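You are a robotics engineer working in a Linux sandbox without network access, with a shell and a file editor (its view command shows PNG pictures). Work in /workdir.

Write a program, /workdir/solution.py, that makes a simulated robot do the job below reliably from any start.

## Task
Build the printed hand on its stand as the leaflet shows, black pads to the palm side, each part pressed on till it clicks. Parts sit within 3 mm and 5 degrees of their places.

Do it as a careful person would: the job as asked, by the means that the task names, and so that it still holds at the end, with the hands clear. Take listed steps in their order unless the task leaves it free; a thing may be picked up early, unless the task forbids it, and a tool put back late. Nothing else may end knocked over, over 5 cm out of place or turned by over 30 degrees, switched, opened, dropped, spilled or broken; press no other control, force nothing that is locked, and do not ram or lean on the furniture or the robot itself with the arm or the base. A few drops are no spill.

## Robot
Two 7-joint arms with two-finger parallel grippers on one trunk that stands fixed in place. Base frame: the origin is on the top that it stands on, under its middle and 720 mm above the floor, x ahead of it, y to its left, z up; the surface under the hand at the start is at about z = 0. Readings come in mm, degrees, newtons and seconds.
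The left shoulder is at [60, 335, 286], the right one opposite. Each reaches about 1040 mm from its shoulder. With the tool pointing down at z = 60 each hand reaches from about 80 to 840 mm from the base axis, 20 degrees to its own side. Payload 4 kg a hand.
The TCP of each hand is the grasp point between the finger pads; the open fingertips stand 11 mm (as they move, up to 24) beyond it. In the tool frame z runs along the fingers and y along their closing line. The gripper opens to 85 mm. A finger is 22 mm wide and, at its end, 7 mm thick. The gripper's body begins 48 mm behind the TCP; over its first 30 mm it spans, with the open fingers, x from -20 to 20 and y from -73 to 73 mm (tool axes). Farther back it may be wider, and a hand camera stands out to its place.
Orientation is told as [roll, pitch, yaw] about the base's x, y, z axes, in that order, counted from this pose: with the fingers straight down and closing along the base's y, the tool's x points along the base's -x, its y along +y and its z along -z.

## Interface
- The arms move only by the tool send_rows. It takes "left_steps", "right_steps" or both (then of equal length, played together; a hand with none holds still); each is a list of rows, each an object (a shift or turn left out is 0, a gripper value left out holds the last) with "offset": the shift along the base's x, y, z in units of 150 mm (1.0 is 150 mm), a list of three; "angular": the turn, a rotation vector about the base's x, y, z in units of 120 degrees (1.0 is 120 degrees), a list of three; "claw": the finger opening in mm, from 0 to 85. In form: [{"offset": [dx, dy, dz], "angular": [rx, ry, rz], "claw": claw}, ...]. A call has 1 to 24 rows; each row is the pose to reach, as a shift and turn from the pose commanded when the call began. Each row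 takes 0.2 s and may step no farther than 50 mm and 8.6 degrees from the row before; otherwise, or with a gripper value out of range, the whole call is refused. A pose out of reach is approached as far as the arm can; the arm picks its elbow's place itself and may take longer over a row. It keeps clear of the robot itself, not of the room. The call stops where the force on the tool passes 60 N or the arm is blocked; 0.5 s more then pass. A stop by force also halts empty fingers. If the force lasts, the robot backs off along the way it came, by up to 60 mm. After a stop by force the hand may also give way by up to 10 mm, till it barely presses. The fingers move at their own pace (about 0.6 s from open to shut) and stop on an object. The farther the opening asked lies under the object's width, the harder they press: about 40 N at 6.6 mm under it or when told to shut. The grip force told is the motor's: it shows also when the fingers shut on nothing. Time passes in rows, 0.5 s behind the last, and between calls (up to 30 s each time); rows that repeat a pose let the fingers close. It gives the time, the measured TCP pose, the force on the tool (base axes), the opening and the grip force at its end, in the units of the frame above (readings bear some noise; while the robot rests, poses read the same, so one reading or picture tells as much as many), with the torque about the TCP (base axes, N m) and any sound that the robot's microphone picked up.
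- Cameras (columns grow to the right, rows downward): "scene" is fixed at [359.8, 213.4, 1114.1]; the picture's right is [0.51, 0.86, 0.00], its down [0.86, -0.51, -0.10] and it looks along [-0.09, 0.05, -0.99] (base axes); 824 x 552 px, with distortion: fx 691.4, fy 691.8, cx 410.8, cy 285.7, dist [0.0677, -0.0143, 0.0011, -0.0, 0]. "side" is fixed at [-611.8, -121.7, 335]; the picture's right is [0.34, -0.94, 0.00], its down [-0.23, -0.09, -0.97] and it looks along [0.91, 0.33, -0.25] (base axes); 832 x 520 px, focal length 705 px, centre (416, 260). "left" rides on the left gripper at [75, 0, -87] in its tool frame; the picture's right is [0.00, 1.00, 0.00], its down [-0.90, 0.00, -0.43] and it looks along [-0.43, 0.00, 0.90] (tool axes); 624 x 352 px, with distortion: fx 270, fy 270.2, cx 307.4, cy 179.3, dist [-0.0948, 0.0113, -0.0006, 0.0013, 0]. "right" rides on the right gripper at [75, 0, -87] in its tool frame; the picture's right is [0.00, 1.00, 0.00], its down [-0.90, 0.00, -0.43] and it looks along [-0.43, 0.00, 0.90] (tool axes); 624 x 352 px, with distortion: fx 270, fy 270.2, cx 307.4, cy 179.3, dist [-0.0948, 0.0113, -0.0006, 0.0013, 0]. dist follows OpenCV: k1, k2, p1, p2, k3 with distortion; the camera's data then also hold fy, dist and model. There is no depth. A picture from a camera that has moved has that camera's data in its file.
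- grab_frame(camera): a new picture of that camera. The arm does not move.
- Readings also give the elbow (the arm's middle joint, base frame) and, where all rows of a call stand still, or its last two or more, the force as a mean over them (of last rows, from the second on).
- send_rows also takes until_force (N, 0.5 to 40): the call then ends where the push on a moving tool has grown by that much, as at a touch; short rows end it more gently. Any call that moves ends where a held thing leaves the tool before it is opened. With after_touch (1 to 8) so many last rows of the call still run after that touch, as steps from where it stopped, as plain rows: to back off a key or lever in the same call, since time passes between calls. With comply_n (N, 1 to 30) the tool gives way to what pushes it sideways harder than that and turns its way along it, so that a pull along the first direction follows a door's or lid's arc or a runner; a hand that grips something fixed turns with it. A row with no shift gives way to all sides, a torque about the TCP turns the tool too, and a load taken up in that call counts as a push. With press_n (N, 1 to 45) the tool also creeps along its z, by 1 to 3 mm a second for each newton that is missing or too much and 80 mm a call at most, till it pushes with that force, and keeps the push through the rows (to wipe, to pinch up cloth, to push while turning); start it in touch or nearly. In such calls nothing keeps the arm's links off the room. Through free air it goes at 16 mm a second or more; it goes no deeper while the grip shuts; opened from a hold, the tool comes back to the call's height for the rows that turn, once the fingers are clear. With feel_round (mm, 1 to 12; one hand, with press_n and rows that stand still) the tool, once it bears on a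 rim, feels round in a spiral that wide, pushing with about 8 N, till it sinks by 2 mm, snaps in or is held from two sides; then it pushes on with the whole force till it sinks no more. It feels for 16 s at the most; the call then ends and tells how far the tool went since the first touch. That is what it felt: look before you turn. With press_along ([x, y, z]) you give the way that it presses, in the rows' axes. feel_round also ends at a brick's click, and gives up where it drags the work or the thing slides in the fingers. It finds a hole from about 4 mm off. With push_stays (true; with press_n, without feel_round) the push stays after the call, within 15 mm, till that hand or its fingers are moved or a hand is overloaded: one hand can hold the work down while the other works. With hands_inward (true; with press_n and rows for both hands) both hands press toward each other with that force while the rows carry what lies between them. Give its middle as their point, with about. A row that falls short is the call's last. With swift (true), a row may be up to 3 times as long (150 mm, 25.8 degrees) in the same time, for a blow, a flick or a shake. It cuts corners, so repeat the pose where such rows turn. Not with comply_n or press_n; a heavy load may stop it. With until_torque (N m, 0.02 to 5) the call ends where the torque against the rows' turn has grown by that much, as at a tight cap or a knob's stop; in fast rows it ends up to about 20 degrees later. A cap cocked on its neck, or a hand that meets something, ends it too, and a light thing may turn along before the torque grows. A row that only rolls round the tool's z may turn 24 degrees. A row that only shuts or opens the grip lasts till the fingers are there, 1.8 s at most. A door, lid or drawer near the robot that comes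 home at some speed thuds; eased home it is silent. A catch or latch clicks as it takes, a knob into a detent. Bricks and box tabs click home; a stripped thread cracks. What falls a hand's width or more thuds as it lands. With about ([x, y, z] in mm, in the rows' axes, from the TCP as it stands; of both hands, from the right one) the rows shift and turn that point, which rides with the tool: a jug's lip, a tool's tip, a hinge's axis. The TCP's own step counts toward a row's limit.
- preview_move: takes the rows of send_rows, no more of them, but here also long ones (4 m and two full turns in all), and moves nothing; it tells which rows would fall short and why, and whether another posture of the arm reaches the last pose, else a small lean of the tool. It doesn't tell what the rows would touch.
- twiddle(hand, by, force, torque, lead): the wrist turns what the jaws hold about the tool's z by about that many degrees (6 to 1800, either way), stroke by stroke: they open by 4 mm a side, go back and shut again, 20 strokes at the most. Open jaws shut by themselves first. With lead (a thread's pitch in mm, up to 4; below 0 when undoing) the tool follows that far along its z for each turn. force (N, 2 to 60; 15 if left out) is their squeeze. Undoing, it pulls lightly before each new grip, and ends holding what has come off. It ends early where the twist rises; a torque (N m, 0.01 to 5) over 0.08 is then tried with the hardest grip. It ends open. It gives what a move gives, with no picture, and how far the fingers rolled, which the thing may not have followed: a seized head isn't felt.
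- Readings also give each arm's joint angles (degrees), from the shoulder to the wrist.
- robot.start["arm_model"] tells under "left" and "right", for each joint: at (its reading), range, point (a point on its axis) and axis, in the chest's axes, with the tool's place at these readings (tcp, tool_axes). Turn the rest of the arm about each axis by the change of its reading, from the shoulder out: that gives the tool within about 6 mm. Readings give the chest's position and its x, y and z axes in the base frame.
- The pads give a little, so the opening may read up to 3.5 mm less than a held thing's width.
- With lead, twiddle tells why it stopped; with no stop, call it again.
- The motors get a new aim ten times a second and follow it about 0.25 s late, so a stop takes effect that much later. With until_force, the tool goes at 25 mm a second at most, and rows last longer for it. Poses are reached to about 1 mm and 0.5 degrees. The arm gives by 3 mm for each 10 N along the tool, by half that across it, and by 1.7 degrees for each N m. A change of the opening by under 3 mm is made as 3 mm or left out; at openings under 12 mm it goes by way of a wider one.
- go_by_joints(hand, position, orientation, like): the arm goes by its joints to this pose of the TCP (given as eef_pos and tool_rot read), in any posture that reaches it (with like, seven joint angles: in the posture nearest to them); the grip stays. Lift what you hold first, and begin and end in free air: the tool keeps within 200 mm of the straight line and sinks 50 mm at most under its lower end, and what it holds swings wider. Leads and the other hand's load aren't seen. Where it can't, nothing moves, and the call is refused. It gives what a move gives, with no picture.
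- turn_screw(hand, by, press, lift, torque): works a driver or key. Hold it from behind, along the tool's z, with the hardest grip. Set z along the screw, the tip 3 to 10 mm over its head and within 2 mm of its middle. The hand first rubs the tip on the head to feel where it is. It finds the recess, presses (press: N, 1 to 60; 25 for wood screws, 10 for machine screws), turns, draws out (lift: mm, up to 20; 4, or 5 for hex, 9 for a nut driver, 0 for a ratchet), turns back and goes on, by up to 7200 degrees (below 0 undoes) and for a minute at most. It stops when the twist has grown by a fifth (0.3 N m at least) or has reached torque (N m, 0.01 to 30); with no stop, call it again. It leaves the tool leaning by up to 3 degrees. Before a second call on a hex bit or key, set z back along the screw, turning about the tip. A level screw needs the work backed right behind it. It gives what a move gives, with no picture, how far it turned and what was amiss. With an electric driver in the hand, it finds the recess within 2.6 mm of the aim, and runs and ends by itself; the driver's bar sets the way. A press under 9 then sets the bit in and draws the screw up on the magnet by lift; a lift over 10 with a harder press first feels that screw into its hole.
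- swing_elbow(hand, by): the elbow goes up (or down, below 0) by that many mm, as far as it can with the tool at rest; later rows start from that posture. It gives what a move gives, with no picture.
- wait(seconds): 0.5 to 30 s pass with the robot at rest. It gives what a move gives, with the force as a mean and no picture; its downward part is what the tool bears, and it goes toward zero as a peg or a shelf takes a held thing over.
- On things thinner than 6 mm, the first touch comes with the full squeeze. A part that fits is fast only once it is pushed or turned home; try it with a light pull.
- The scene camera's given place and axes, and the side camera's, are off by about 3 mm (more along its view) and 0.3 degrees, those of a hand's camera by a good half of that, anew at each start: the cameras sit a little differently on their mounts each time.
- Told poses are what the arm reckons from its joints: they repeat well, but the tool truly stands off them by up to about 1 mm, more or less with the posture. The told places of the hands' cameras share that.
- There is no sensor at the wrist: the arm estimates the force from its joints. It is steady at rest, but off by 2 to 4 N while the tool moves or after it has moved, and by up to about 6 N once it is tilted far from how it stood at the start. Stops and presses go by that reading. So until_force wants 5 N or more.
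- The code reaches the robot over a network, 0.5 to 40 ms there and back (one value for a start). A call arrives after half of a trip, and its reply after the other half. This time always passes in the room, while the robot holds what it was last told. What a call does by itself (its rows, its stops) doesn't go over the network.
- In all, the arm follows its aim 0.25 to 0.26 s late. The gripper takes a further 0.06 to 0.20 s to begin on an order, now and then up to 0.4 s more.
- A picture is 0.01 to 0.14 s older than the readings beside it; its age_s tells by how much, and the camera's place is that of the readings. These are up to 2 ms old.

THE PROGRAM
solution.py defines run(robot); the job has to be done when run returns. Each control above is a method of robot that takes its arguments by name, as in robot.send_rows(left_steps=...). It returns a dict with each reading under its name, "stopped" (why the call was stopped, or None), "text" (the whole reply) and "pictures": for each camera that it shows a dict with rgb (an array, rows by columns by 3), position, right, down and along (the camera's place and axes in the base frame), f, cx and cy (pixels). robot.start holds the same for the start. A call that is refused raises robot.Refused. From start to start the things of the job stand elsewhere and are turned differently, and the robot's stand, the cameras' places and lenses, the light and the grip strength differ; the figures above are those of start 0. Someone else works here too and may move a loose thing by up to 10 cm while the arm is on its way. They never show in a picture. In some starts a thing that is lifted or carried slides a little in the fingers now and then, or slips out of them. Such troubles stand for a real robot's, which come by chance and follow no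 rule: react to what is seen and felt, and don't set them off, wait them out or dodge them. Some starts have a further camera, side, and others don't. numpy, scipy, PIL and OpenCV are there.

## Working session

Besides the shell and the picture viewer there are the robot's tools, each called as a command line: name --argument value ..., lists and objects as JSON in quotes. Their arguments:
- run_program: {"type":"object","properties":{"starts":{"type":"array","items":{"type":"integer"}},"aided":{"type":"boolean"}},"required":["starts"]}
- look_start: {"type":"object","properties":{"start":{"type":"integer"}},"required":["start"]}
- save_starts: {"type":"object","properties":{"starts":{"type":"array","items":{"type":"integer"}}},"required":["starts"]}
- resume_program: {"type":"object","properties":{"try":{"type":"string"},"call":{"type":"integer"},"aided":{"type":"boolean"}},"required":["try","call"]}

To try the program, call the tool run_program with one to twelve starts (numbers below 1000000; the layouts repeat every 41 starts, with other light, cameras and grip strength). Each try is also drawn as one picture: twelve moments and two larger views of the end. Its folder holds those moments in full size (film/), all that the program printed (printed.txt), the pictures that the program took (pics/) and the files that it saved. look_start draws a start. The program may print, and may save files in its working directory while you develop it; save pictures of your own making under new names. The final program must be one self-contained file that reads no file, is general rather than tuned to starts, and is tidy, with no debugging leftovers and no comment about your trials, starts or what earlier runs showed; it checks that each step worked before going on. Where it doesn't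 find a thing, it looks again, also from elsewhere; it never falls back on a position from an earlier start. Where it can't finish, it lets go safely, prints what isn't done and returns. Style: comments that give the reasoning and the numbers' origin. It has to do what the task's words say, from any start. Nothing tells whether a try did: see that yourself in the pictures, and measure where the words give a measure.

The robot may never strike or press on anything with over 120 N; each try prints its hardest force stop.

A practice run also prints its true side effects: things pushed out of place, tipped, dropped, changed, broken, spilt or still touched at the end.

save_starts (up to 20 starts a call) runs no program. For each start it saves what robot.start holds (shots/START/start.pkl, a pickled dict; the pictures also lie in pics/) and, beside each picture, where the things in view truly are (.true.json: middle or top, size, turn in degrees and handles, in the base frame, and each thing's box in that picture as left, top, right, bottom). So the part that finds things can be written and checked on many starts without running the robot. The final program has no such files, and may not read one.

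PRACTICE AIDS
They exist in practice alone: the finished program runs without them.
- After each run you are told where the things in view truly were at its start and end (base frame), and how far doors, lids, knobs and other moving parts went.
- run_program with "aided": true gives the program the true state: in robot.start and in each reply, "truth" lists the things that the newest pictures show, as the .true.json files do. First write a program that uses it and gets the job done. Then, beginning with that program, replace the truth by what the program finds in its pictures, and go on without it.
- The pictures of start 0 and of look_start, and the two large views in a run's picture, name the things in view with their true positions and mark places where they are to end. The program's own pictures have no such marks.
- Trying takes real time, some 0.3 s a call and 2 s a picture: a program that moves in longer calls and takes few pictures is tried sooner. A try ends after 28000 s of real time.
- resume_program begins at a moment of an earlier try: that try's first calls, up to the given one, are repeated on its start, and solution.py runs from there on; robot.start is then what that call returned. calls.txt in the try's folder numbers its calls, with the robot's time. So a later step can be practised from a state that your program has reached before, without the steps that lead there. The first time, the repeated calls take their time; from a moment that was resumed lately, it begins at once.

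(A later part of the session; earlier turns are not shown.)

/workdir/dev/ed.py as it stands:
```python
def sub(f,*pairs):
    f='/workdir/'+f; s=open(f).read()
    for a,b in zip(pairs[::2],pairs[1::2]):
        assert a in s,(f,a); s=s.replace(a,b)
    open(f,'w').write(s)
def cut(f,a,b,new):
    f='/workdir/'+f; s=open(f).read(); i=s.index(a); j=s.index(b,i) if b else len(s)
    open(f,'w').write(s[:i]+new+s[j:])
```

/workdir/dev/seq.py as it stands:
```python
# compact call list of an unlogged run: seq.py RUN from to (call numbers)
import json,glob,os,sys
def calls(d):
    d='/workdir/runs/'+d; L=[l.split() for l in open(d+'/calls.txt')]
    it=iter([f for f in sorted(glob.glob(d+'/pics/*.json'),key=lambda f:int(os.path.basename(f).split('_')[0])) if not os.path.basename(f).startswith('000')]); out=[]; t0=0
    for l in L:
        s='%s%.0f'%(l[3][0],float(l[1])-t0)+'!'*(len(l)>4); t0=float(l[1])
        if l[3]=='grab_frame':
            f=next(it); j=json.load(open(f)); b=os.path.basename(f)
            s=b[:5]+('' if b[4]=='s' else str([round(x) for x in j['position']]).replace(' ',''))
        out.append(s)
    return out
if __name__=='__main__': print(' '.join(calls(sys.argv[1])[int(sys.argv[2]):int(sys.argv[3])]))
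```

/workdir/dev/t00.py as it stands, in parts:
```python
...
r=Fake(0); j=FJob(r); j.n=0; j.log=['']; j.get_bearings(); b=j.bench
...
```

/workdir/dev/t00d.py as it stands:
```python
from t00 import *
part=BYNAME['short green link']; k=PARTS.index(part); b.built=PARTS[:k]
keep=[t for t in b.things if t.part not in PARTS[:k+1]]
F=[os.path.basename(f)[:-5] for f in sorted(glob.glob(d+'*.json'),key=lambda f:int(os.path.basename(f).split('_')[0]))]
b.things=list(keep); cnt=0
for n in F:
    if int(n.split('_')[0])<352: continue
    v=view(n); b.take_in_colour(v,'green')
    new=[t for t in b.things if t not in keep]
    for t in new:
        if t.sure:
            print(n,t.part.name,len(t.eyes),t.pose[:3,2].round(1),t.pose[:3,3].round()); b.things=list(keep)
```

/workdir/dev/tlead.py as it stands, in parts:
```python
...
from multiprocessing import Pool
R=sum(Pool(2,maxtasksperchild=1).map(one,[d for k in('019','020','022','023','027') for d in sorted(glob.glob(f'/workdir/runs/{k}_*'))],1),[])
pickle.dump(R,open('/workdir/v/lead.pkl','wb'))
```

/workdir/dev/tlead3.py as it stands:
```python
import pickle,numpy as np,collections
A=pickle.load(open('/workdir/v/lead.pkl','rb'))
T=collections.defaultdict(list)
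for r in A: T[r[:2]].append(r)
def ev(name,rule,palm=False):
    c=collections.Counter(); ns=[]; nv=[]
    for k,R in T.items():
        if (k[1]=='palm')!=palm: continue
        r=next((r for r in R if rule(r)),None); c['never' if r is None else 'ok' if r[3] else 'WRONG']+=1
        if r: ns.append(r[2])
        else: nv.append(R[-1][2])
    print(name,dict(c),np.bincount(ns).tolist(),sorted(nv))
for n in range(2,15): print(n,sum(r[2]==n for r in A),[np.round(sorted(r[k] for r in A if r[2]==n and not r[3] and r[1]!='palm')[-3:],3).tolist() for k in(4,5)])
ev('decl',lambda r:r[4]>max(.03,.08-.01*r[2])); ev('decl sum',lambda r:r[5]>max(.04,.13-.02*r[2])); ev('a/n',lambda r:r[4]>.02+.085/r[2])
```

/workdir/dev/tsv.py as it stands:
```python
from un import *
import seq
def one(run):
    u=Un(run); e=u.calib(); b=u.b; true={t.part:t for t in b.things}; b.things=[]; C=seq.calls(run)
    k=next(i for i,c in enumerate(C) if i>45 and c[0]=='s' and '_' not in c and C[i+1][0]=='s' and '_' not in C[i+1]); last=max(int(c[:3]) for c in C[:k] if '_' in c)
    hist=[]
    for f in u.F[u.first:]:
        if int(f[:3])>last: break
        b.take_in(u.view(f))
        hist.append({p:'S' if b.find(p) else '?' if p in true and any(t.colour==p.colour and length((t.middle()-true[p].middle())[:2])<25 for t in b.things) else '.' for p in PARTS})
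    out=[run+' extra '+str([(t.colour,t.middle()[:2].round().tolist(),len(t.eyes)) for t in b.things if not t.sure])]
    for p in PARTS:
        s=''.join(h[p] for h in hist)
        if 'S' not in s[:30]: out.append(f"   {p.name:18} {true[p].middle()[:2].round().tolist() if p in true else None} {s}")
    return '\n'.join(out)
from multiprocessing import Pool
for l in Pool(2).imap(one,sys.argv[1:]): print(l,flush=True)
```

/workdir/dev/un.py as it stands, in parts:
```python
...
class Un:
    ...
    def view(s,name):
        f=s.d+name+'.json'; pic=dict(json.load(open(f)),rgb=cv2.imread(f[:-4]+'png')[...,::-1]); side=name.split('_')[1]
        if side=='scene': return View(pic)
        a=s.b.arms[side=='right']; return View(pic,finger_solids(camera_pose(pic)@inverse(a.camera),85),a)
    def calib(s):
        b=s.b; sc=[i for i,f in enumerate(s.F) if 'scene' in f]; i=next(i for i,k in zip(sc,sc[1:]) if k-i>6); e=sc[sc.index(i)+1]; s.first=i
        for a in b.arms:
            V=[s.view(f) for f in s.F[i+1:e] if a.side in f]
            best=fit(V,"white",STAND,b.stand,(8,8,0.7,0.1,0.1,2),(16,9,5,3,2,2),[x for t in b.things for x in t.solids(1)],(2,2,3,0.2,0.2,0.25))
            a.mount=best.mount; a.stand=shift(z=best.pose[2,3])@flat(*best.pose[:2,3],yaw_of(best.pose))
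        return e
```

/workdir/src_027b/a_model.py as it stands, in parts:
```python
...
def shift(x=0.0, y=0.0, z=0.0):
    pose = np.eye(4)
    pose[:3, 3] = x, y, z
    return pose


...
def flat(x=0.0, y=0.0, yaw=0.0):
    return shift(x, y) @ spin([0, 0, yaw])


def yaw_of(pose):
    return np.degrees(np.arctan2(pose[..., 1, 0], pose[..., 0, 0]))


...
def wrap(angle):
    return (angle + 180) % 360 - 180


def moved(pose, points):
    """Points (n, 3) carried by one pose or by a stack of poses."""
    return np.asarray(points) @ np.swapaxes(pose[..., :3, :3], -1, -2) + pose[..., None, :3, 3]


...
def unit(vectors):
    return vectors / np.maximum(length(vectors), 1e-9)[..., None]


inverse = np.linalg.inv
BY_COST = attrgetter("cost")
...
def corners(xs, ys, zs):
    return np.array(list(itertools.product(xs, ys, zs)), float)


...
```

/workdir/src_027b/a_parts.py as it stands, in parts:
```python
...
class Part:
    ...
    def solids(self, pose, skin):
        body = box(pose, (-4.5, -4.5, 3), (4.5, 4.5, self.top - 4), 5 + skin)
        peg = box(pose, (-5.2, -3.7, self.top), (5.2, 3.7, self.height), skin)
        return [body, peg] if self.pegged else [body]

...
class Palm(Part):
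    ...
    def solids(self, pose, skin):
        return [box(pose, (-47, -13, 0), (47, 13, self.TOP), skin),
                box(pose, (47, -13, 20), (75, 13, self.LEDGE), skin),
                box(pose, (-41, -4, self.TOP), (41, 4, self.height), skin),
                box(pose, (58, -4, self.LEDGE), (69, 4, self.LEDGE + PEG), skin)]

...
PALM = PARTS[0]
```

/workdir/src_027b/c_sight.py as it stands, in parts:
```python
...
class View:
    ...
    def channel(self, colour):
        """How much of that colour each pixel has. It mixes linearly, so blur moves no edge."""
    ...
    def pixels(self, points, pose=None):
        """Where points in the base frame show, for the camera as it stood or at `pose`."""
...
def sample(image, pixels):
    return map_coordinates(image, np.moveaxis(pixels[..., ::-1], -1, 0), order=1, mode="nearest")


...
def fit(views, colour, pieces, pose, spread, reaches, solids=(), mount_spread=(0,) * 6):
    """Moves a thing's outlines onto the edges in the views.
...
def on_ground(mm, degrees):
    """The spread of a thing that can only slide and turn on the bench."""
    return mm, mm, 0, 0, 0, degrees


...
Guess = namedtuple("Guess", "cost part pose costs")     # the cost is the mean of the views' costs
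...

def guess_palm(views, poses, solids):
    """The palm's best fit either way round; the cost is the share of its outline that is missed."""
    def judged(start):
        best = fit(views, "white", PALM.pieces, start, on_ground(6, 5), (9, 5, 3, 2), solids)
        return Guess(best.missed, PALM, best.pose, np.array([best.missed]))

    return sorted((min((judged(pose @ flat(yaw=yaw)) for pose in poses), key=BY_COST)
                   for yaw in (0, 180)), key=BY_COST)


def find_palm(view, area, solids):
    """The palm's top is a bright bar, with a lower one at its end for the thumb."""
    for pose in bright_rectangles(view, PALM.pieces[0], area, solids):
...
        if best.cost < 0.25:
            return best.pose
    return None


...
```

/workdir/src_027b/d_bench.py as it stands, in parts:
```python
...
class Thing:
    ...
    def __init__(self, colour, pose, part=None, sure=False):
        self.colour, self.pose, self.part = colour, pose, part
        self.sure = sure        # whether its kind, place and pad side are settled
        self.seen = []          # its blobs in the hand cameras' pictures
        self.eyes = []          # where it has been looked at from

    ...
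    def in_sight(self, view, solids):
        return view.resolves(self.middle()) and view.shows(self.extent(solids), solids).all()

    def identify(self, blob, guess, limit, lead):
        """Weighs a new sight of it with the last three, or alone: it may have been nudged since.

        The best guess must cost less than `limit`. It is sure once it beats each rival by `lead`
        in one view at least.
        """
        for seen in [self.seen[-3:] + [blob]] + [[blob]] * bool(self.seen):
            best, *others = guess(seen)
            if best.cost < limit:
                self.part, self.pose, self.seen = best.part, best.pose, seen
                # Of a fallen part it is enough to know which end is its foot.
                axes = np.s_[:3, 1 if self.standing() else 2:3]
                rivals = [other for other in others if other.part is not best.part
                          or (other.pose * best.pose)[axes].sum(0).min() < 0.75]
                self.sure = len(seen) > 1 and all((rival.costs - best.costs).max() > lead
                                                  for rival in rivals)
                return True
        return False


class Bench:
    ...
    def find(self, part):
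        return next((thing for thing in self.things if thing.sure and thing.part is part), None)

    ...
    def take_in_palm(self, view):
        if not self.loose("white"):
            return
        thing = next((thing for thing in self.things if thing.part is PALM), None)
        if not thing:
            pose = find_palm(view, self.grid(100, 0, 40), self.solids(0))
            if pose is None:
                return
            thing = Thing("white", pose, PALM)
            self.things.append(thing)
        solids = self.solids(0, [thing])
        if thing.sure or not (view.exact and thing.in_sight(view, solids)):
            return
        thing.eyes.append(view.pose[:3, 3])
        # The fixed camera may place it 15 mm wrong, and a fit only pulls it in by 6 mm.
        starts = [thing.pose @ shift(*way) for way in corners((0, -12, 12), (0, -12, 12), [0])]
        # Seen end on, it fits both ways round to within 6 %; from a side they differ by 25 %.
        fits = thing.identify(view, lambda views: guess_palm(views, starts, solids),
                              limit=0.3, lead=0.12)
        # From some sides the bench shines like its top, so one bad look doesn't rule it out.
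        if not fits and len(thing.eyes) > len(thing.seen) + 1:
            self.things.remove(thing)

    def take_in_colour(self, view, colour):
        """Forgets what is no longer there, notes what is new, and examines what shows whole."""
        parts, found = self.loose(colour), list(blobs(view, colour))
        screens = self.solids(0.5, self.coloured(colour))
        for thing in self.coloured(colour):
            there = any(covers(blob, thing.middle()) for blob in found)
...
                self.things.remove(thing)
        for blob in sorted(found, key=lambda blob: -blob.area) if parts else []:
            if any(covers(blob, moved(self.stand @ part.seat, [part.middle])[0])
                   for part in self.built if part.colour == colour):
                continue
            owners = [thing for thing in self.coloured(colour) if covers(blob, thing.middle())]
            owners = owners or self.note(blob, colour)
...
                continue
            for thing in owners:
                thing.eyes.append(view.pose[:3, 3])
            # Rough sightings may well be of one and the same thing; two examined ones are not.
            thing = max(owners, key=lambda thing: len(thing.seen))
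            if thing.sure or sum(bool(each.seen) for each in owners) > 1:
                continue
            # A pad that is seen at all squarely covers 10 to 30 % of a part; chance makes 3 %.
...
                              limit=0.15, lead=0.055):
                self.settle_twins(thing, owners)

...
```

```bash
cd /workdir/dev && export OMP_NUM_THREADS=1 OPENBLAS_NUM_THREADS=1 && cat >> tlead3.py <<'E'
ev('.16/n',lambda r:r[4]>.16/min(r[2],6)); ev('palm',lambda r:r[6]>.26/min(r[2],6),1)
E
python tlead3.py | tail -2; python - <<'E'
from ed import *
sub('src/d_bench.py','''        self.seen = []          # its blobs in the hand cameras' pictures
''','''        self.seen = []          # its last blobs in the hand cameras' pictures
        self.sights = 0         # how many such have agreed so far
''','''        The best guess must cost less than `limit`. It is sure once it beats each rival by `lead`
        in one view at least.
''','''        The best guess must cost less than `limit`. It is sure once it beats each rival clearly
        in one view at least. A wrong guess seldom stays the best for long, so the `lead` needed
        is shared out among up to six sights.
''','''                self.part, self.pose, self.seen = best.part, best.pose, seen
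''','''                self.part, self.pose, self.seen = best.part, best.pose, seen
                self.sights = self.sights + 1 if len(seen) > 1 else 1
''','''                self.sure = len(seen) > 1 and all((rival.costs - best.costs).max() > lead
                                                  for rival in rivals)
''','''                self.sure = self.sights > 1 and all(
                    (rival.costs - best.costs).max() > lead / min(self.sights, 6)
                    for rival in rivals)
''','limit=0.3, lead=0.12','limit=0.3, lead=0.26','len(thing.eyes) > len(thing.seen) + 1','len(thing.eyes) > thing.sights + 1',
'''            # A pad that is seen at all squarely covers 10 to 30 % of a part; chance makes 3 %.
''','''            # A pad that is seen squarely covers 10 to 30 % of a part. Chance makes up to 6 % after
            # two sights, and 2 % after four.
''','lead=0.055','lead=0.16','key=lambda thing: len(thing.seen)','key=attrgetter("sights")')
E
python t00d.py; timeout 400 python tsv.py 019_start76 022_start8213 022_start8225 022_start8215 027_start16423 020_start4106
```

```text
.16/n {'ok': 699, 'never': 22} [0, 0, 177, 191, 147, 58, 58, 25, 23, 18, 2] [2, 2, 2, 2, 2, 2, 2, 2, 2, 2, 2, 2, 2, 2, 2, 3, 3, 3, 3, 4, 4, 5]
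palm {'ok': 39, 'never': 6} [0, 0, 33, 5, 1] [2, 2, 2, 2, 2, 3]
369_left short green link 4 [-0.  1.  0.] [  76. -293.    9.]
390_left short green link 2 [ 0.2 -1.   0. ] [  73. -265.    9.]
428_left short green link 5 [-0.1  1.   0. ] [  77. -293.   10.]
444_right short green link 3 [ 0.2 -1.   0. ] [  74. -266.    9.]
448_right short green link 2 [-0.1  1.   0. ] [  78. -292.    9.]
480_right short green link 5 [ 0.2 -1.   0. ] [  74. -263.   10.]
526_left short green link 5 [ 0.2 -1.   0. ] [  72. -264.   10.]
576_right short green link 6 [ 0.2 -1.   0. ] [  73. -264.    9.]
611_right short green link 4 [ 0.1 -1.   0. ] [  75. -263.    9.]
641_left short green link 3 [-0.1  1.   0. ] [  77. -291.    9.]
690_left short green link 6 [ 0.2 -1.   0. ] [  74. -265.    9.]
730_right short green link 6 [ 0.2 -1.   0. ] [  74. -265.    9.]
019_start76 extra []
   palm               [91.0, 179.0] ????????????????????????????????????SSSSSSSSSSSSSSSSSSSSS
   blue fingertip     [334.0, 209.0] ???????????...?????????????????????SSSSSSSSSSSSSSSSSSSSSS
022_start8213 extra []
   long orange link   [470.0, -280.0] ????????????????????????????????SSSSSSSSSSSSSSSSSSSSSSSSSSSSSSS
022_start8225 extra [('orange', [151.0, 107.0], 1), ('green', [372.0, 165.0], 0)]
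022_start8215 extra []
   palm               [372.0, 275.0] ???????????????????????????????????SSSS
027_start16423 extra [('white', [465.0, 561.0], 7)]
   palm               [465.0, 563.0] ????????????????????????????????????????????????????????????????
020_start4106 extra [('green', [403.0, 181.0], 3), ('blue', [374.0, 256.0], 3)]
   palm               [167.0, 387.0] ?????????????????????????????????????????????????SSSSSS
```

```bash
cd /workdir/dev && export OMP_NUM_THREADS=1 OPENBLAS_NUM_THREADS=1 && python - <<'E'
from ed import *
cut('src/c_sight.py','def guess_palm','def find_palm','''def guess_palm(views, poses, solids):
    """The palm's best fit either way round; a view's cost is the share of the outline missed."""
    guesses = []
    for yaw in (0, 180):
        pose = min((fit(views, "white", PALM.pieces, pose @ flat(yaw=yaw), on_ground(6, 5),
                        (9, 5, 3, 2), solids) for pose in poses), key=attrgetter("missed")).pose
        costs = np.array([fit([view], "white", PALM.pieces, pose, on_ground(1, 1), (2,),
                              solids).missed for view in views])
        guesses.append(Guess(costs.mean(), PALM, pose, costs))
    return sorted(guesses, key=BY_COST)


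''')
E
cat > tpm3.py <<'E'
from un import *
import seq
def one(d):
    run=d.split('/')[-1]
    if '12318' in run: return None
    u=Un(run); e=u.calib(); b=u.b; C=seq.calls(run); out=[]; t=b.find(PALM)
    k=next(i for i,c in enumerate(C) if i>45 and c[0]=='s' and '_' not in c); last=max(int(c[:3]) for c in C[:k] if '_' in c)
    S=b.solids(0,[t]); seen=[]
    for f in u.F[u.first:]:
        if int(f[:3])>=last or 'scene' in f: continue
        v=u.view(f)
        if not t.in_sight(v,S): continue
        seen=seen[-3:]+[v]; G=guess_palm(seen,[t.pose@shift(*w) for w in corners((0,-12,12),(0,-12,12),[0])],S)
        G.sort(key=lambda g:abs(wrap(yaw_of(g.pose)-yaw_of(t.pose))))
        eye=moved(inverse(t.pose),[v.pose[:3,3]])[0]-(0,0,68); fy=unit(eye)[1]
        br=lambda P:np.median(sample(v.channel('white'),v.pixels(moved(G[0].pose,P))))
        out.append((G[0].cost,G[1].cost,G[0].costs[-1],G[1].costs[-1],fy,br(corners((-25,-12,0,12,25),[13.5*np.sign(fy)],[68.5]))/br(corners((-24,0,24),(-8,8),[84]))))
        if len(out)>5: break
    return run[9:],out
from multiprocessing import Pool
R=[r for r in Pool(2,maxtasksperchild=1).map(one,[d for k in('019','020','022','023','027') for d in sorted(glob.glob(f'/workdir/runs/{k}_*'))],1) if r]
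A=np.array([x for r in R for x in r[1]]); print(len(A),'true cost pct',np.percentile(A[:,0],[50,90,97,100]),'single',np.percentile(A[:,2],[50,90,97,100]))
print('single lead',np.sort(A[:,3]-A[:,2])[:12],np.percentile(A[:,3]-A[:,2],[25,50,75]))
print('mean lead n>1',np.sort([x[1]-x[0] for r in R for x in r[1][1:]])[:12])
print('pad',np.sort(A[A[:,4]<-.25,5])[-6:],'back',np.sort(A[A[:,4]>.25,5])[:6])
print('side lead',np.sort((A[:,3]-A[:,2])[A[:,4]<-.25])[:6],np.sort((A[:,3]-A[:,2])[A[:,4]>.25])[:6])
E
timeout 570 python tpm3.py
```

```text
164 true cost pct [0.16 0.3  0.36 0.55] single [0.14 0.32 0.49 0.64]
single lead [-0.45 -0.19 -0.09 -0.07 -0.06 -0.04 -0.04 -0.02 -0.01 -0.    0.    0.  ] [0.1  0.19 0.28]
mean lead n>1 [0.01 0.03 0.03 0.03 0.07 0.07 0.07 0.07 0.07 0.08 0.08 0.08]
pad [0.16 0.16 0.17 0.18 0.21 0.38] back [0.33 0.38 0.38 0.39 0.42 0.43]
side lead [0.02 0.03 0.07 0.09 0.1  0.1 ] [-0.19  0.08  0.1   0.16  0.18  0.19]
```

```bash
cd /workdir && ls && ls src dev && wc -l src/* && diff -r src_027 src | head -300
```

```text
dev
pics
runs
shots
solution.py
src
src_015
src_019
src_020
src_022
src_023b
src_027
src_027b
start0
v
dev:
base.py
build.py
cam.py
drop.py
dry.py
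ed.py
f.sh
fake.py
held.py
hook.py
lay.py
lie.py
looks.py
mk.sh
montage.py
near.py
pm.py
probe.py
probe_eval.py
res.py
resid.py
rp.py
seq.py
slips.py
smoke.py
sol.py
solution_019.py
solution_020.py
solution_022.py
solution_027.py
stands.json
stands_rough.json
surv.py
t00.py
t00b.py
t00c.py
t00d.py
t01.py
t1.py
t10.py
t11.py
t12.py
t13.py
t14.py
t15.py
t18.py
t2.py
t23.py
t23b.py
t25.py
t3.py
t37.py
t4.py
t5.py
t56.py
t6.py
t7.py
t8.py
t9.py
tid.py
tlead.py
tlead2.py
tlead3.py
tpl.py
tpm.py
tpm2.py
tpm3.py
tsc.py
tst.py
tsv.py
un.py
why.py

src:
a_model.py
a_parts.py
b_arm.py
c_sight.py
d_bench.py
e_plan.py
f_job.py
  222 src/a_model.py
  141 src/a_parts.py
  206 src/b_arm.py
  381 src/c_sight.py
  210 src/d_bench.py
  342 src/e_plan.py
  381 src/f_job.py
 1883 total
diff -r src_027/c_sight.py src/c_sight.py
343,347c343,351
< def guess_palm(views, pose, solids):
<     """The palm fitted either way round; the cost is the share of its outline that is missed."""
<     fits = [fit(views, "white", PALM.pieces, pose @ flat(yaw=yaw), on_ground(6, 5),
<                 (9, 5, 3, 2), solids) for yaw in (0, 180)]
<     guesses = [Guess(each.missed, PALM, each.pose, np.array([each.missed])) for each in fits]
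---
> def guess_palm(views, poses, solids):
>     """The palm's best fit either way round; a view's cost is the share of the outline missed."""
>     guesses = []
>     for yaw in (0, 180):
>         pose = min((fit(views, "white", PALM.pieces, pose @ flat(yaw=yaw), on_ground(6, 5),
>                         (9, 5, 3, 2), solids) for pose in poses), key=attrgetter("missed")).pose
>         costs = np.array([fit([view], "white", PALM.pieces, pose, on_ground(1, 1), (2,),
>                               solids).missed for view in views])
>         guesses.append(Guess(costs.mean(), PALM, pose, costs))
354c358
<         best = guess_palm([view], pose, solids)[0]
---
>         best = guess_palm([view], [pose], solids)[0]
diff -r src_027/d_bench.py src/d_bench.py
12c12,13
<         self.seen = []          # its blobs in the hand cameras' pictures
---
>         self.seen = []          # its last blobs in the hand cameras' pictures
>         self.sights = 0         # how many such have agreed so far
40a42,44
>     def in_sight(self, view, solids):
>         return view.resolves(self.middle()) and view.shows(self.extent(solids), solids).all()
> 
44,45c48,50
<         The best guess must cost less than `limit`. It is sure once it beats each rival by `lead`
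<         in one view at least.
---
>         The best guess must cost less than `limit`. It is sure once it beats each rival clearly
>         in one view at least. A wrong guess seldom stays the best for long, so the `lead` needed
>         is shared out among up to six sights.
50a56
>                 self.sights = self.sights + 1 if len(seen) > 1 else 1
55,56c61,63
<                 self.sure = len(seen) > 1 and all((rival.costs - best.costs).max() > lead
<                                                   for rival in rivals)
---
>                 self.sure = self.sights > 1 and all(
>                     (rival.costs - best.costs).max() > lead / min(self.sights, 6)
>                     for rival in rivals)
138,143c145,155
<         if view.exact and not thing.sure and view.shows(thing.extent(solids), solids).all():
<             thing.eyes.append(view.pose[:3, 3])
<             # Seen end on, it fits both ways round to within 6 %; from a side they differ by 25 %.
<             if not thing.identify(view, lambda views: guess_palm(views, thing.pose, solids),
<                                   limit=0.3, lead=0.12):
<                 self.things.remove(thing)
---
>         if thing.sure or not (view.exact and thing.in_sight(view, solids)):
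>             return
>         thing.eyes.append(view.pose[:3, 3])
>         # The fixed camera may place it 15 mm wrong, and a fit only pulls it in by 6 mm.
>         starts = [thing.pose @ shift(*way) for way in corners((0, -12, 12), (0, -12, 12), [0])]
>         # Seen end on, it fits both ways round to within 6 %; from a side they differ by 25 %.
>         fits = thing.identify(view, lambda views: guess_palm(views, starts, solids),
>                               limit=0.3, lead=0.26)
>         # From some sides the bench shines like its top, so one bad look doesn't rule it out.
>         if not fits and len(thing.eyes) > thing.sights + 1:
>             self.things.remove(thing)
149,153d160
< 
<         def in_sight(thing):
<             return (view.resolves(thing.middle())
<                     and view.shows(thing.extent(screens), screens).all())
< 
156c163
<             if not parts or (not there and in_sight(thing)):
---
>             if not parts or (not there and thing.in_sight(view, screens)):
164c171
<             if not (owners and view.exact and in_sight(owners[0])):
---
>             if not (owners and view.exact and owners[0].in_sight(view, screens)):
169c176
<             thing = max(owners, key=lambda thing: len(thing.seen))
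---
>             thing = max(owners, key=attrgetter("sights"))
172c179,180
<             # A pad that is seen at all squarely covers 10 to 30 % of a part; chance makes 3 %.
---
>             # A pad that is seen squarely covers 10 to 30 % of a part. Chance makes up to 6 % after
>             # two sights, and 2 % after four.
174c182
<                               limit=0.15, lead=0.055):
---
>                               limit=0.15, lead=0.16):
diff -r src_027/f_job.py src/f_job.py
107a108,109
>         # The fixed camera may place it 15 mm wrong, about as much as a fit pulls in.
>         start = next(pose for pose in (find_stand(views[0]), bench.stand) if pose is not None)
109,111c111,113
<         best = fit(views, "white", STAND, bench.stand, (8, 8, 0.7, 0.1, 0.1, 2),
<                    (16, 9, 5, 3, 2, 2), solids, (2, 2, 3, 0.2, 0.2, 0.25))
<         if best.missed > 0.5:
---
>         best = fit(views, "white", STAND, start, (8, 8, 0.7, 0.1, 0.1, 2), (16, 9, 5, 3, 2, 2),
>                    solids, (2, 2, 3, 0.2, 0.2, 0.25))
>         if best.missed > 0.3:       # a true fit misses under 10 %, a false one half or more
165,168c167,169
<             # Every other round starts afresh, from what the fixed camera shows.
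<             if turn % (2 * ROUND) == 0:
<                 if turn:
<                     bench.things = [thing for thing in bench.things if thing.colour != part.colour]
---
>             if turn and turn % (2 * ROUND) == 0:    # every other round starts afresh
>                 bench.things = [thing for thing in bench.things if thing.colour != part.colour]
>             if turn % 8 == 0:       # by then the arms hide other places from the fixed camera
```

```bash
cd /workdir && cat src/d_bench.py && sed -n 335,381p src/c_sight.py
```

```text
# ---------------------------------------------------------------------- bench

PATCH = SQUARE * (15, 15, 0)    # as much of the bench as a part covers


class Thing:
    """A loose part on the bench, as far as it is known."""

    def __init__(self, colour, pose, part=None, sure=False):
        self.colour, self.pose, self.part = colour, pose, part
        self.sure = sure        # whether its kind, place and pad side are settled
        self.seen = []          # its last blobs in the hand cameras' pictures
        self.sights = 0         # how many such have agreed so far
        self.eyes = []          # where it has been looked at from

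    def middle(self):
        return moved(self.pose, [self.part.middle if self.part else (0, 0, 18)])[0]

    def standing(self):
        return self.pose[2, 2] > 0.9

    def solids(self, skin):
        if self.sure:
            return self.part.solids(self.pose, skin)
        if self.part is PALM:
            return [box(self.pose, (-75, -13, 0), (75, 13, PALM.height), 3 * skin)]
        if self.part:
            return self.part.solids(self.pose, 3 * skin)
        return [box(self.pose, (-9, -9, 0), (9, 9, 46), 5 * skin)]

    def extent(self, solids):
        """Points that must all show for it to show whole; the stand's plate may hide its foot."""
        if self.part is PALM:
            return moved(self.pose, corners((-47, 0, 47), (-13, 13), [Palm.TOP]))
        height = self.part.height if self.part else 42
        points = moved(self.pose, corners((-9, 9), (-9, 9), (2, 18, height)))
        points[:, 2] = np.maximum(points[:, 2], PLATE[2] + 2)
        # Its place may be a rough one, but it is surely not inside anything else.
        gaps = distance(points, solids)
        return points[gaps >= min(1, gaps.max())]

    def in_sight(self, view, solids):
        return view.resolves(self.middle()) and view.shows(self.extent(solids), solids).all()

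    def identify(self, blob, guess, limit, lead):
        """Weighs a new sight of it with the last three, or alone: it may have been nudged since.

        The best guess must cost less than `limit`. It is sure once it beats each rival clearly
        in one view at least. A wrong guess seldom stays the best for long, so the `lead` needed
        is shared out among up to six sights.
        """
        for seen in [self.seen[-3:] + [blob]] + [[blob]] * bool(self.seen):
            best, *others = guess(seen)
            if best.cost < limit:
                self.part, self.pose, self.seen = best.part, best.pose, seen
                self.sights = self.sights + 1 if len(seen) > 1 else 1
                # Of a fallen part it is enough to know which end is its foot.
                axes = np.s_[:3, 1 if self.standing() else 2:3]
                rivals = [other for other in others if other.part is not best.part
                          or (other.pose * best.pose)[axes].sum(0).min() < 0.75]
                self.sure = self.sights > 1 and all(
                    (rival.costs - best.costs).max() > lead / min(self.sights, 6)
                    for rival in rivals)
                return True
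        return False


class Bench:
    """What stands where, kept up to date from every picture."""

    def __init__(self, robot):
        self.robot = robot
        self.arms = [Arm(robot, side) for side in ("left", "right")]
        self.stand = self.leaflet = None
        self.things, self.built = [], []
        self.unseen = np.zeros((0, 3))      # where a missing part could still be

    def other(self, arm):
        return self.arms[arm is self.arms[0]]

    def find(self, part):
        return next((thing for thing in self.things if thing.sure and thing.part is part), None)

    def coloured(self, colour):
        return [thing for thing in self.things if thing.colour == colour]

    def missing(self):
        return [part for part in PARTS if part not in self.built]

    def loose(self, colour):
        taken = self.built + [arm.held for arm in self.arms]
        return [part for part in PARTS if part.colour == colour and part not in taken]

    def solids(self, spare, skip=(), stand=None):
        """All but the moving arms. With spare = 1 each is grown by how ill its place is known."""
        stand = self.stand if stand is None else stand
        solids = trunk_solids(6 * spare) + stand_solids(stand, spare)
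        solids += leaflet_solids(self.leaflet, 9 * spare)
        for arm in self.arms:
            solids += arm.pillar(6 * spare)
        for part in self.built:
            solids += part.solids(stand @ part.seat, 0.5 * spare)
        for thing in self.things:
            solids += thing.solids(1.5 * spare) if thing not in skip else []
        return solids

    def grid(self, pitch, z, inset=0):
        return moved(self.stand, corners(*(np.arange(low + inset, high - inset, pitch)
                                           for low, high in zip(TABLE_LOW, TABLE_HIGH)), [z]))

    def picture(self, arm=None):
        """A new view from that arm's camera, or else from the fixed one."""
        name = arm.side if arm else "scene"
        blinds = [solid for each in self.arms if each is not arm for solid in each.solids(0)]
        if arm:
            blinds += finger_solids(arm.pose, arm.opening) + arm.solids(0)[:1]
        for each in self.arms:
            blinds += each.held.solids(each.pose @ each.hold, 8) if each.held else []
        return View(self.robot.grab_frame(camera=name)["pictures"][name], blinds, arm)

    def look(self, arm=None):
        view = self.picture(arm)
        self.take_in(view)
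        return view

    def take_in(self, view):
        self.take_in_palm(view)
        for colour in HUES:
            self.take_in_colour(view, colour)
        around = [view.shows(self.unseen + way, self.solids(0)) for way in PATCH]
        self.unseen = self.unseen[~(np.all(around, 0) & view.resolves(self.unseen))]
        view.channels.clear()       # things keep their views, and these would take 5 MB each

    def take_in_palm(self, view):
        if not self.loose("white"):
            return
        thing = next((thing for thing in self.things if thing.part is PALM), None)
        if not thing:
            pose = find_palm(view, self.grid(100, 0, 40), self.solids(0))
            if pose is None:
                return
            thing = Thing("white", pose, PALM)
            self.things.append(thing)
        solids = self.solids(0, [thing])
        if thing.sure or not (view.exact and thing.in_sight(view, solids)):
            return
        thing.eyes.append(view.pose[:3, 3])
        # The fixed camera may place it 15 mm wrong, and a fit only pulls it in by 6 mm.
        starts = [thing.pose @ shift(*way) for way in corners((0, -12, 12), (0, -12, 12), [0])]
        # Seen end on, it fits both ways round to within 6 %; from a side they differ by 25 %.
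        fits = thing.identify(view, lambda views: guess_palm(views, starts, solids),
                              limit=0.3, lead=0.26)
        # From some sides the bench shines like its top, so one bad look doesn't rule it out.
        if not fits and len(thing.eyes) > thing.sights + 1:
            self.things.remove(thing)

    def take_in_colour(self, view, colour):
        """Forgets what is no longer there, notes what is new, and examines what shows whole."""
        parts, found = self.loose(colour), list(blobs(view, colour))
        screens = self.solids(0.5, self.coloured(colour))
        for thing in self.coloured(colour):
            there = any(covers(blob, thing.middle()) for blob in found)
            if not parts or (not there and thing.in_sight(view, screens)):
                self.things.remove(thing)
        for blob in sorted(found, key=lambda blob: -blob.area) if parts else []:
            if any(covers(blob, moved(self.stand @ part.seat, [part.middle])[0])
                   for part in self.built if part.colour == colour):
                continue
            owners = [thing for thing in self.coloured(colour) if covers(blob, thing.middle())]
            owners = owners or self.note(blob, colour)
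            if not (owners and view.exact and owners[0].in_sight(view, screens)):
                continue
            for thing in owners:
                thing.eyes.append(view.pose[:3, 3])
            # Rough sightings may well be of one and the same thing; two examined ones are not.
            thing = max(owners, key=attrgetter("sights"))
            if thing.sure or sum(bool(each.seen) for each in owners) > 1:
                continue
            # A pad that is seen squarely covers 10 to 30 % of a part. Chance makes up to 6 % after
            # two sights, and 2 % after four.
            if thing.identify(blob, lambda seen: guess_part(parts, seen, self),
                              limit=0.15, lead=0.16):
                self.settle_twins(thing, owners)

    def note(self, blob, colour):
        """Makes a new thing of a blob, unless it is a glimpse of something known."""
        view = blob.view
        spot = view.on_level(blob.pixel, 18)
        at = moved(inverse(self.stand), [spot])[0, :2]
        known = leaflet_solids(self.leaflet, 4) + trunk_solids(4)
        for thing in self.coloured(colour):
            known += thing.solids(4 if thing.sure else 1)
        for part in self.built:
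            known += part.solids(self.stand @ part.seat, 8)
        # The smallest part shows 300 square mm; a third of it may do.
        if (blob.area > 100 * view.scale(spot) ** 2 and ((TABLE_LOW < at) & (at < TABLE_HIGH)).all()
                and view.resolves(spot) and view.shows([spot], known)[0]):
            self.things.append(Thing(colour, shift(*spot[:2])))
            return self.things[-1:]
        return []

    def settle_twins(self, thing, owners):
        """No two things stand on one spot, and there is only one of each part."""
        for other in self.coloured(thing.colour):
            if other is thing:
                continue
            if other in owners or length(other.middle() - thing.middle()) < 16:
                self.things.remove(other)
            elif thing.sure and other.sure and other.part is thing.part:
                other.sure, other.seen, other.eyes = False, [], []
                       on_ground(3, 10), (5, 3, 2), [column] * lying)
            guesses.append(judged(part, part.pieces, best.pose))
    if not lying and min(guesses, key=BY_COST).cost > 0.06:
        lost = [part for part in parts if not bench.find(part)]
        guesses += guess_part(lost or parts, seen, bench, lying=True)
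    return sorted(guesses, key=BY_COST)


def guess_palm(views, poses, solids):
    """The palm's best fit either way round; a view's cost is the share of the outline missed."""
    guesses = []
    for yaw in (0, 180):
        pose = min((fit(views, "white", PALM.pieces, pose @ flat(yaw=yaw), on_ground(6, 5),
                        (9, 5, 3, 2), solids) for pose in poses), key=attrgetter("missed")).pose
        costs = np.array([fit([view], "white", PALM.pieces, pose, on_ground(1, 1), (2,),
                              solids).missed for view in views])
        guesses.append(Guess(costs.mean(), PALM, pose, costs))
    return sorted(guesses, key=BY_COST)


def find_palm(view, area, solids):
    """The palm's top is a bright bar, with a lower one at its end for the thumb."""
    for pose in bright_rectangles(view, PALM.pieces[0], area, solids):
        best = guess_palm([view], [pose], solids)[0]
        if best.cost < 0.25:
            return best.pose
    return None


def find_held(view, arm):
    """Where the part in the arm's fingers is now, or None if the picture doesn't tell.

    The jaws shade its sides, so only its ends count. One picture can't tell a slide along the
    line of sight; the part is taken to have gone the way its weight pulls.
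    """
    part = arm.held
    view.blinds = [box(arm.pose @ flat(yaw=yaw), (-12, arm.opening / 2 - 3.2, -30), (12, 50, 60))
                   for yaw in (0, 180) if part is not PALM]
    fits = []
    for drop in (0, 4, 8, 12):
        best = fit([view], part.colour, part.pieces, shift(z=-drop) @ arm.pose @ arm.hold,
                   part.play, (7, 4, 3, 2))
        fits.append(best._replace(missed=best.missed + drop / 150))     # short slides are likelier
        if best.missed < 0.35:
            break
    best = min(fits, key=attrgetter("missed"))
    return best.pose if best.missed < 0.6 else None
```

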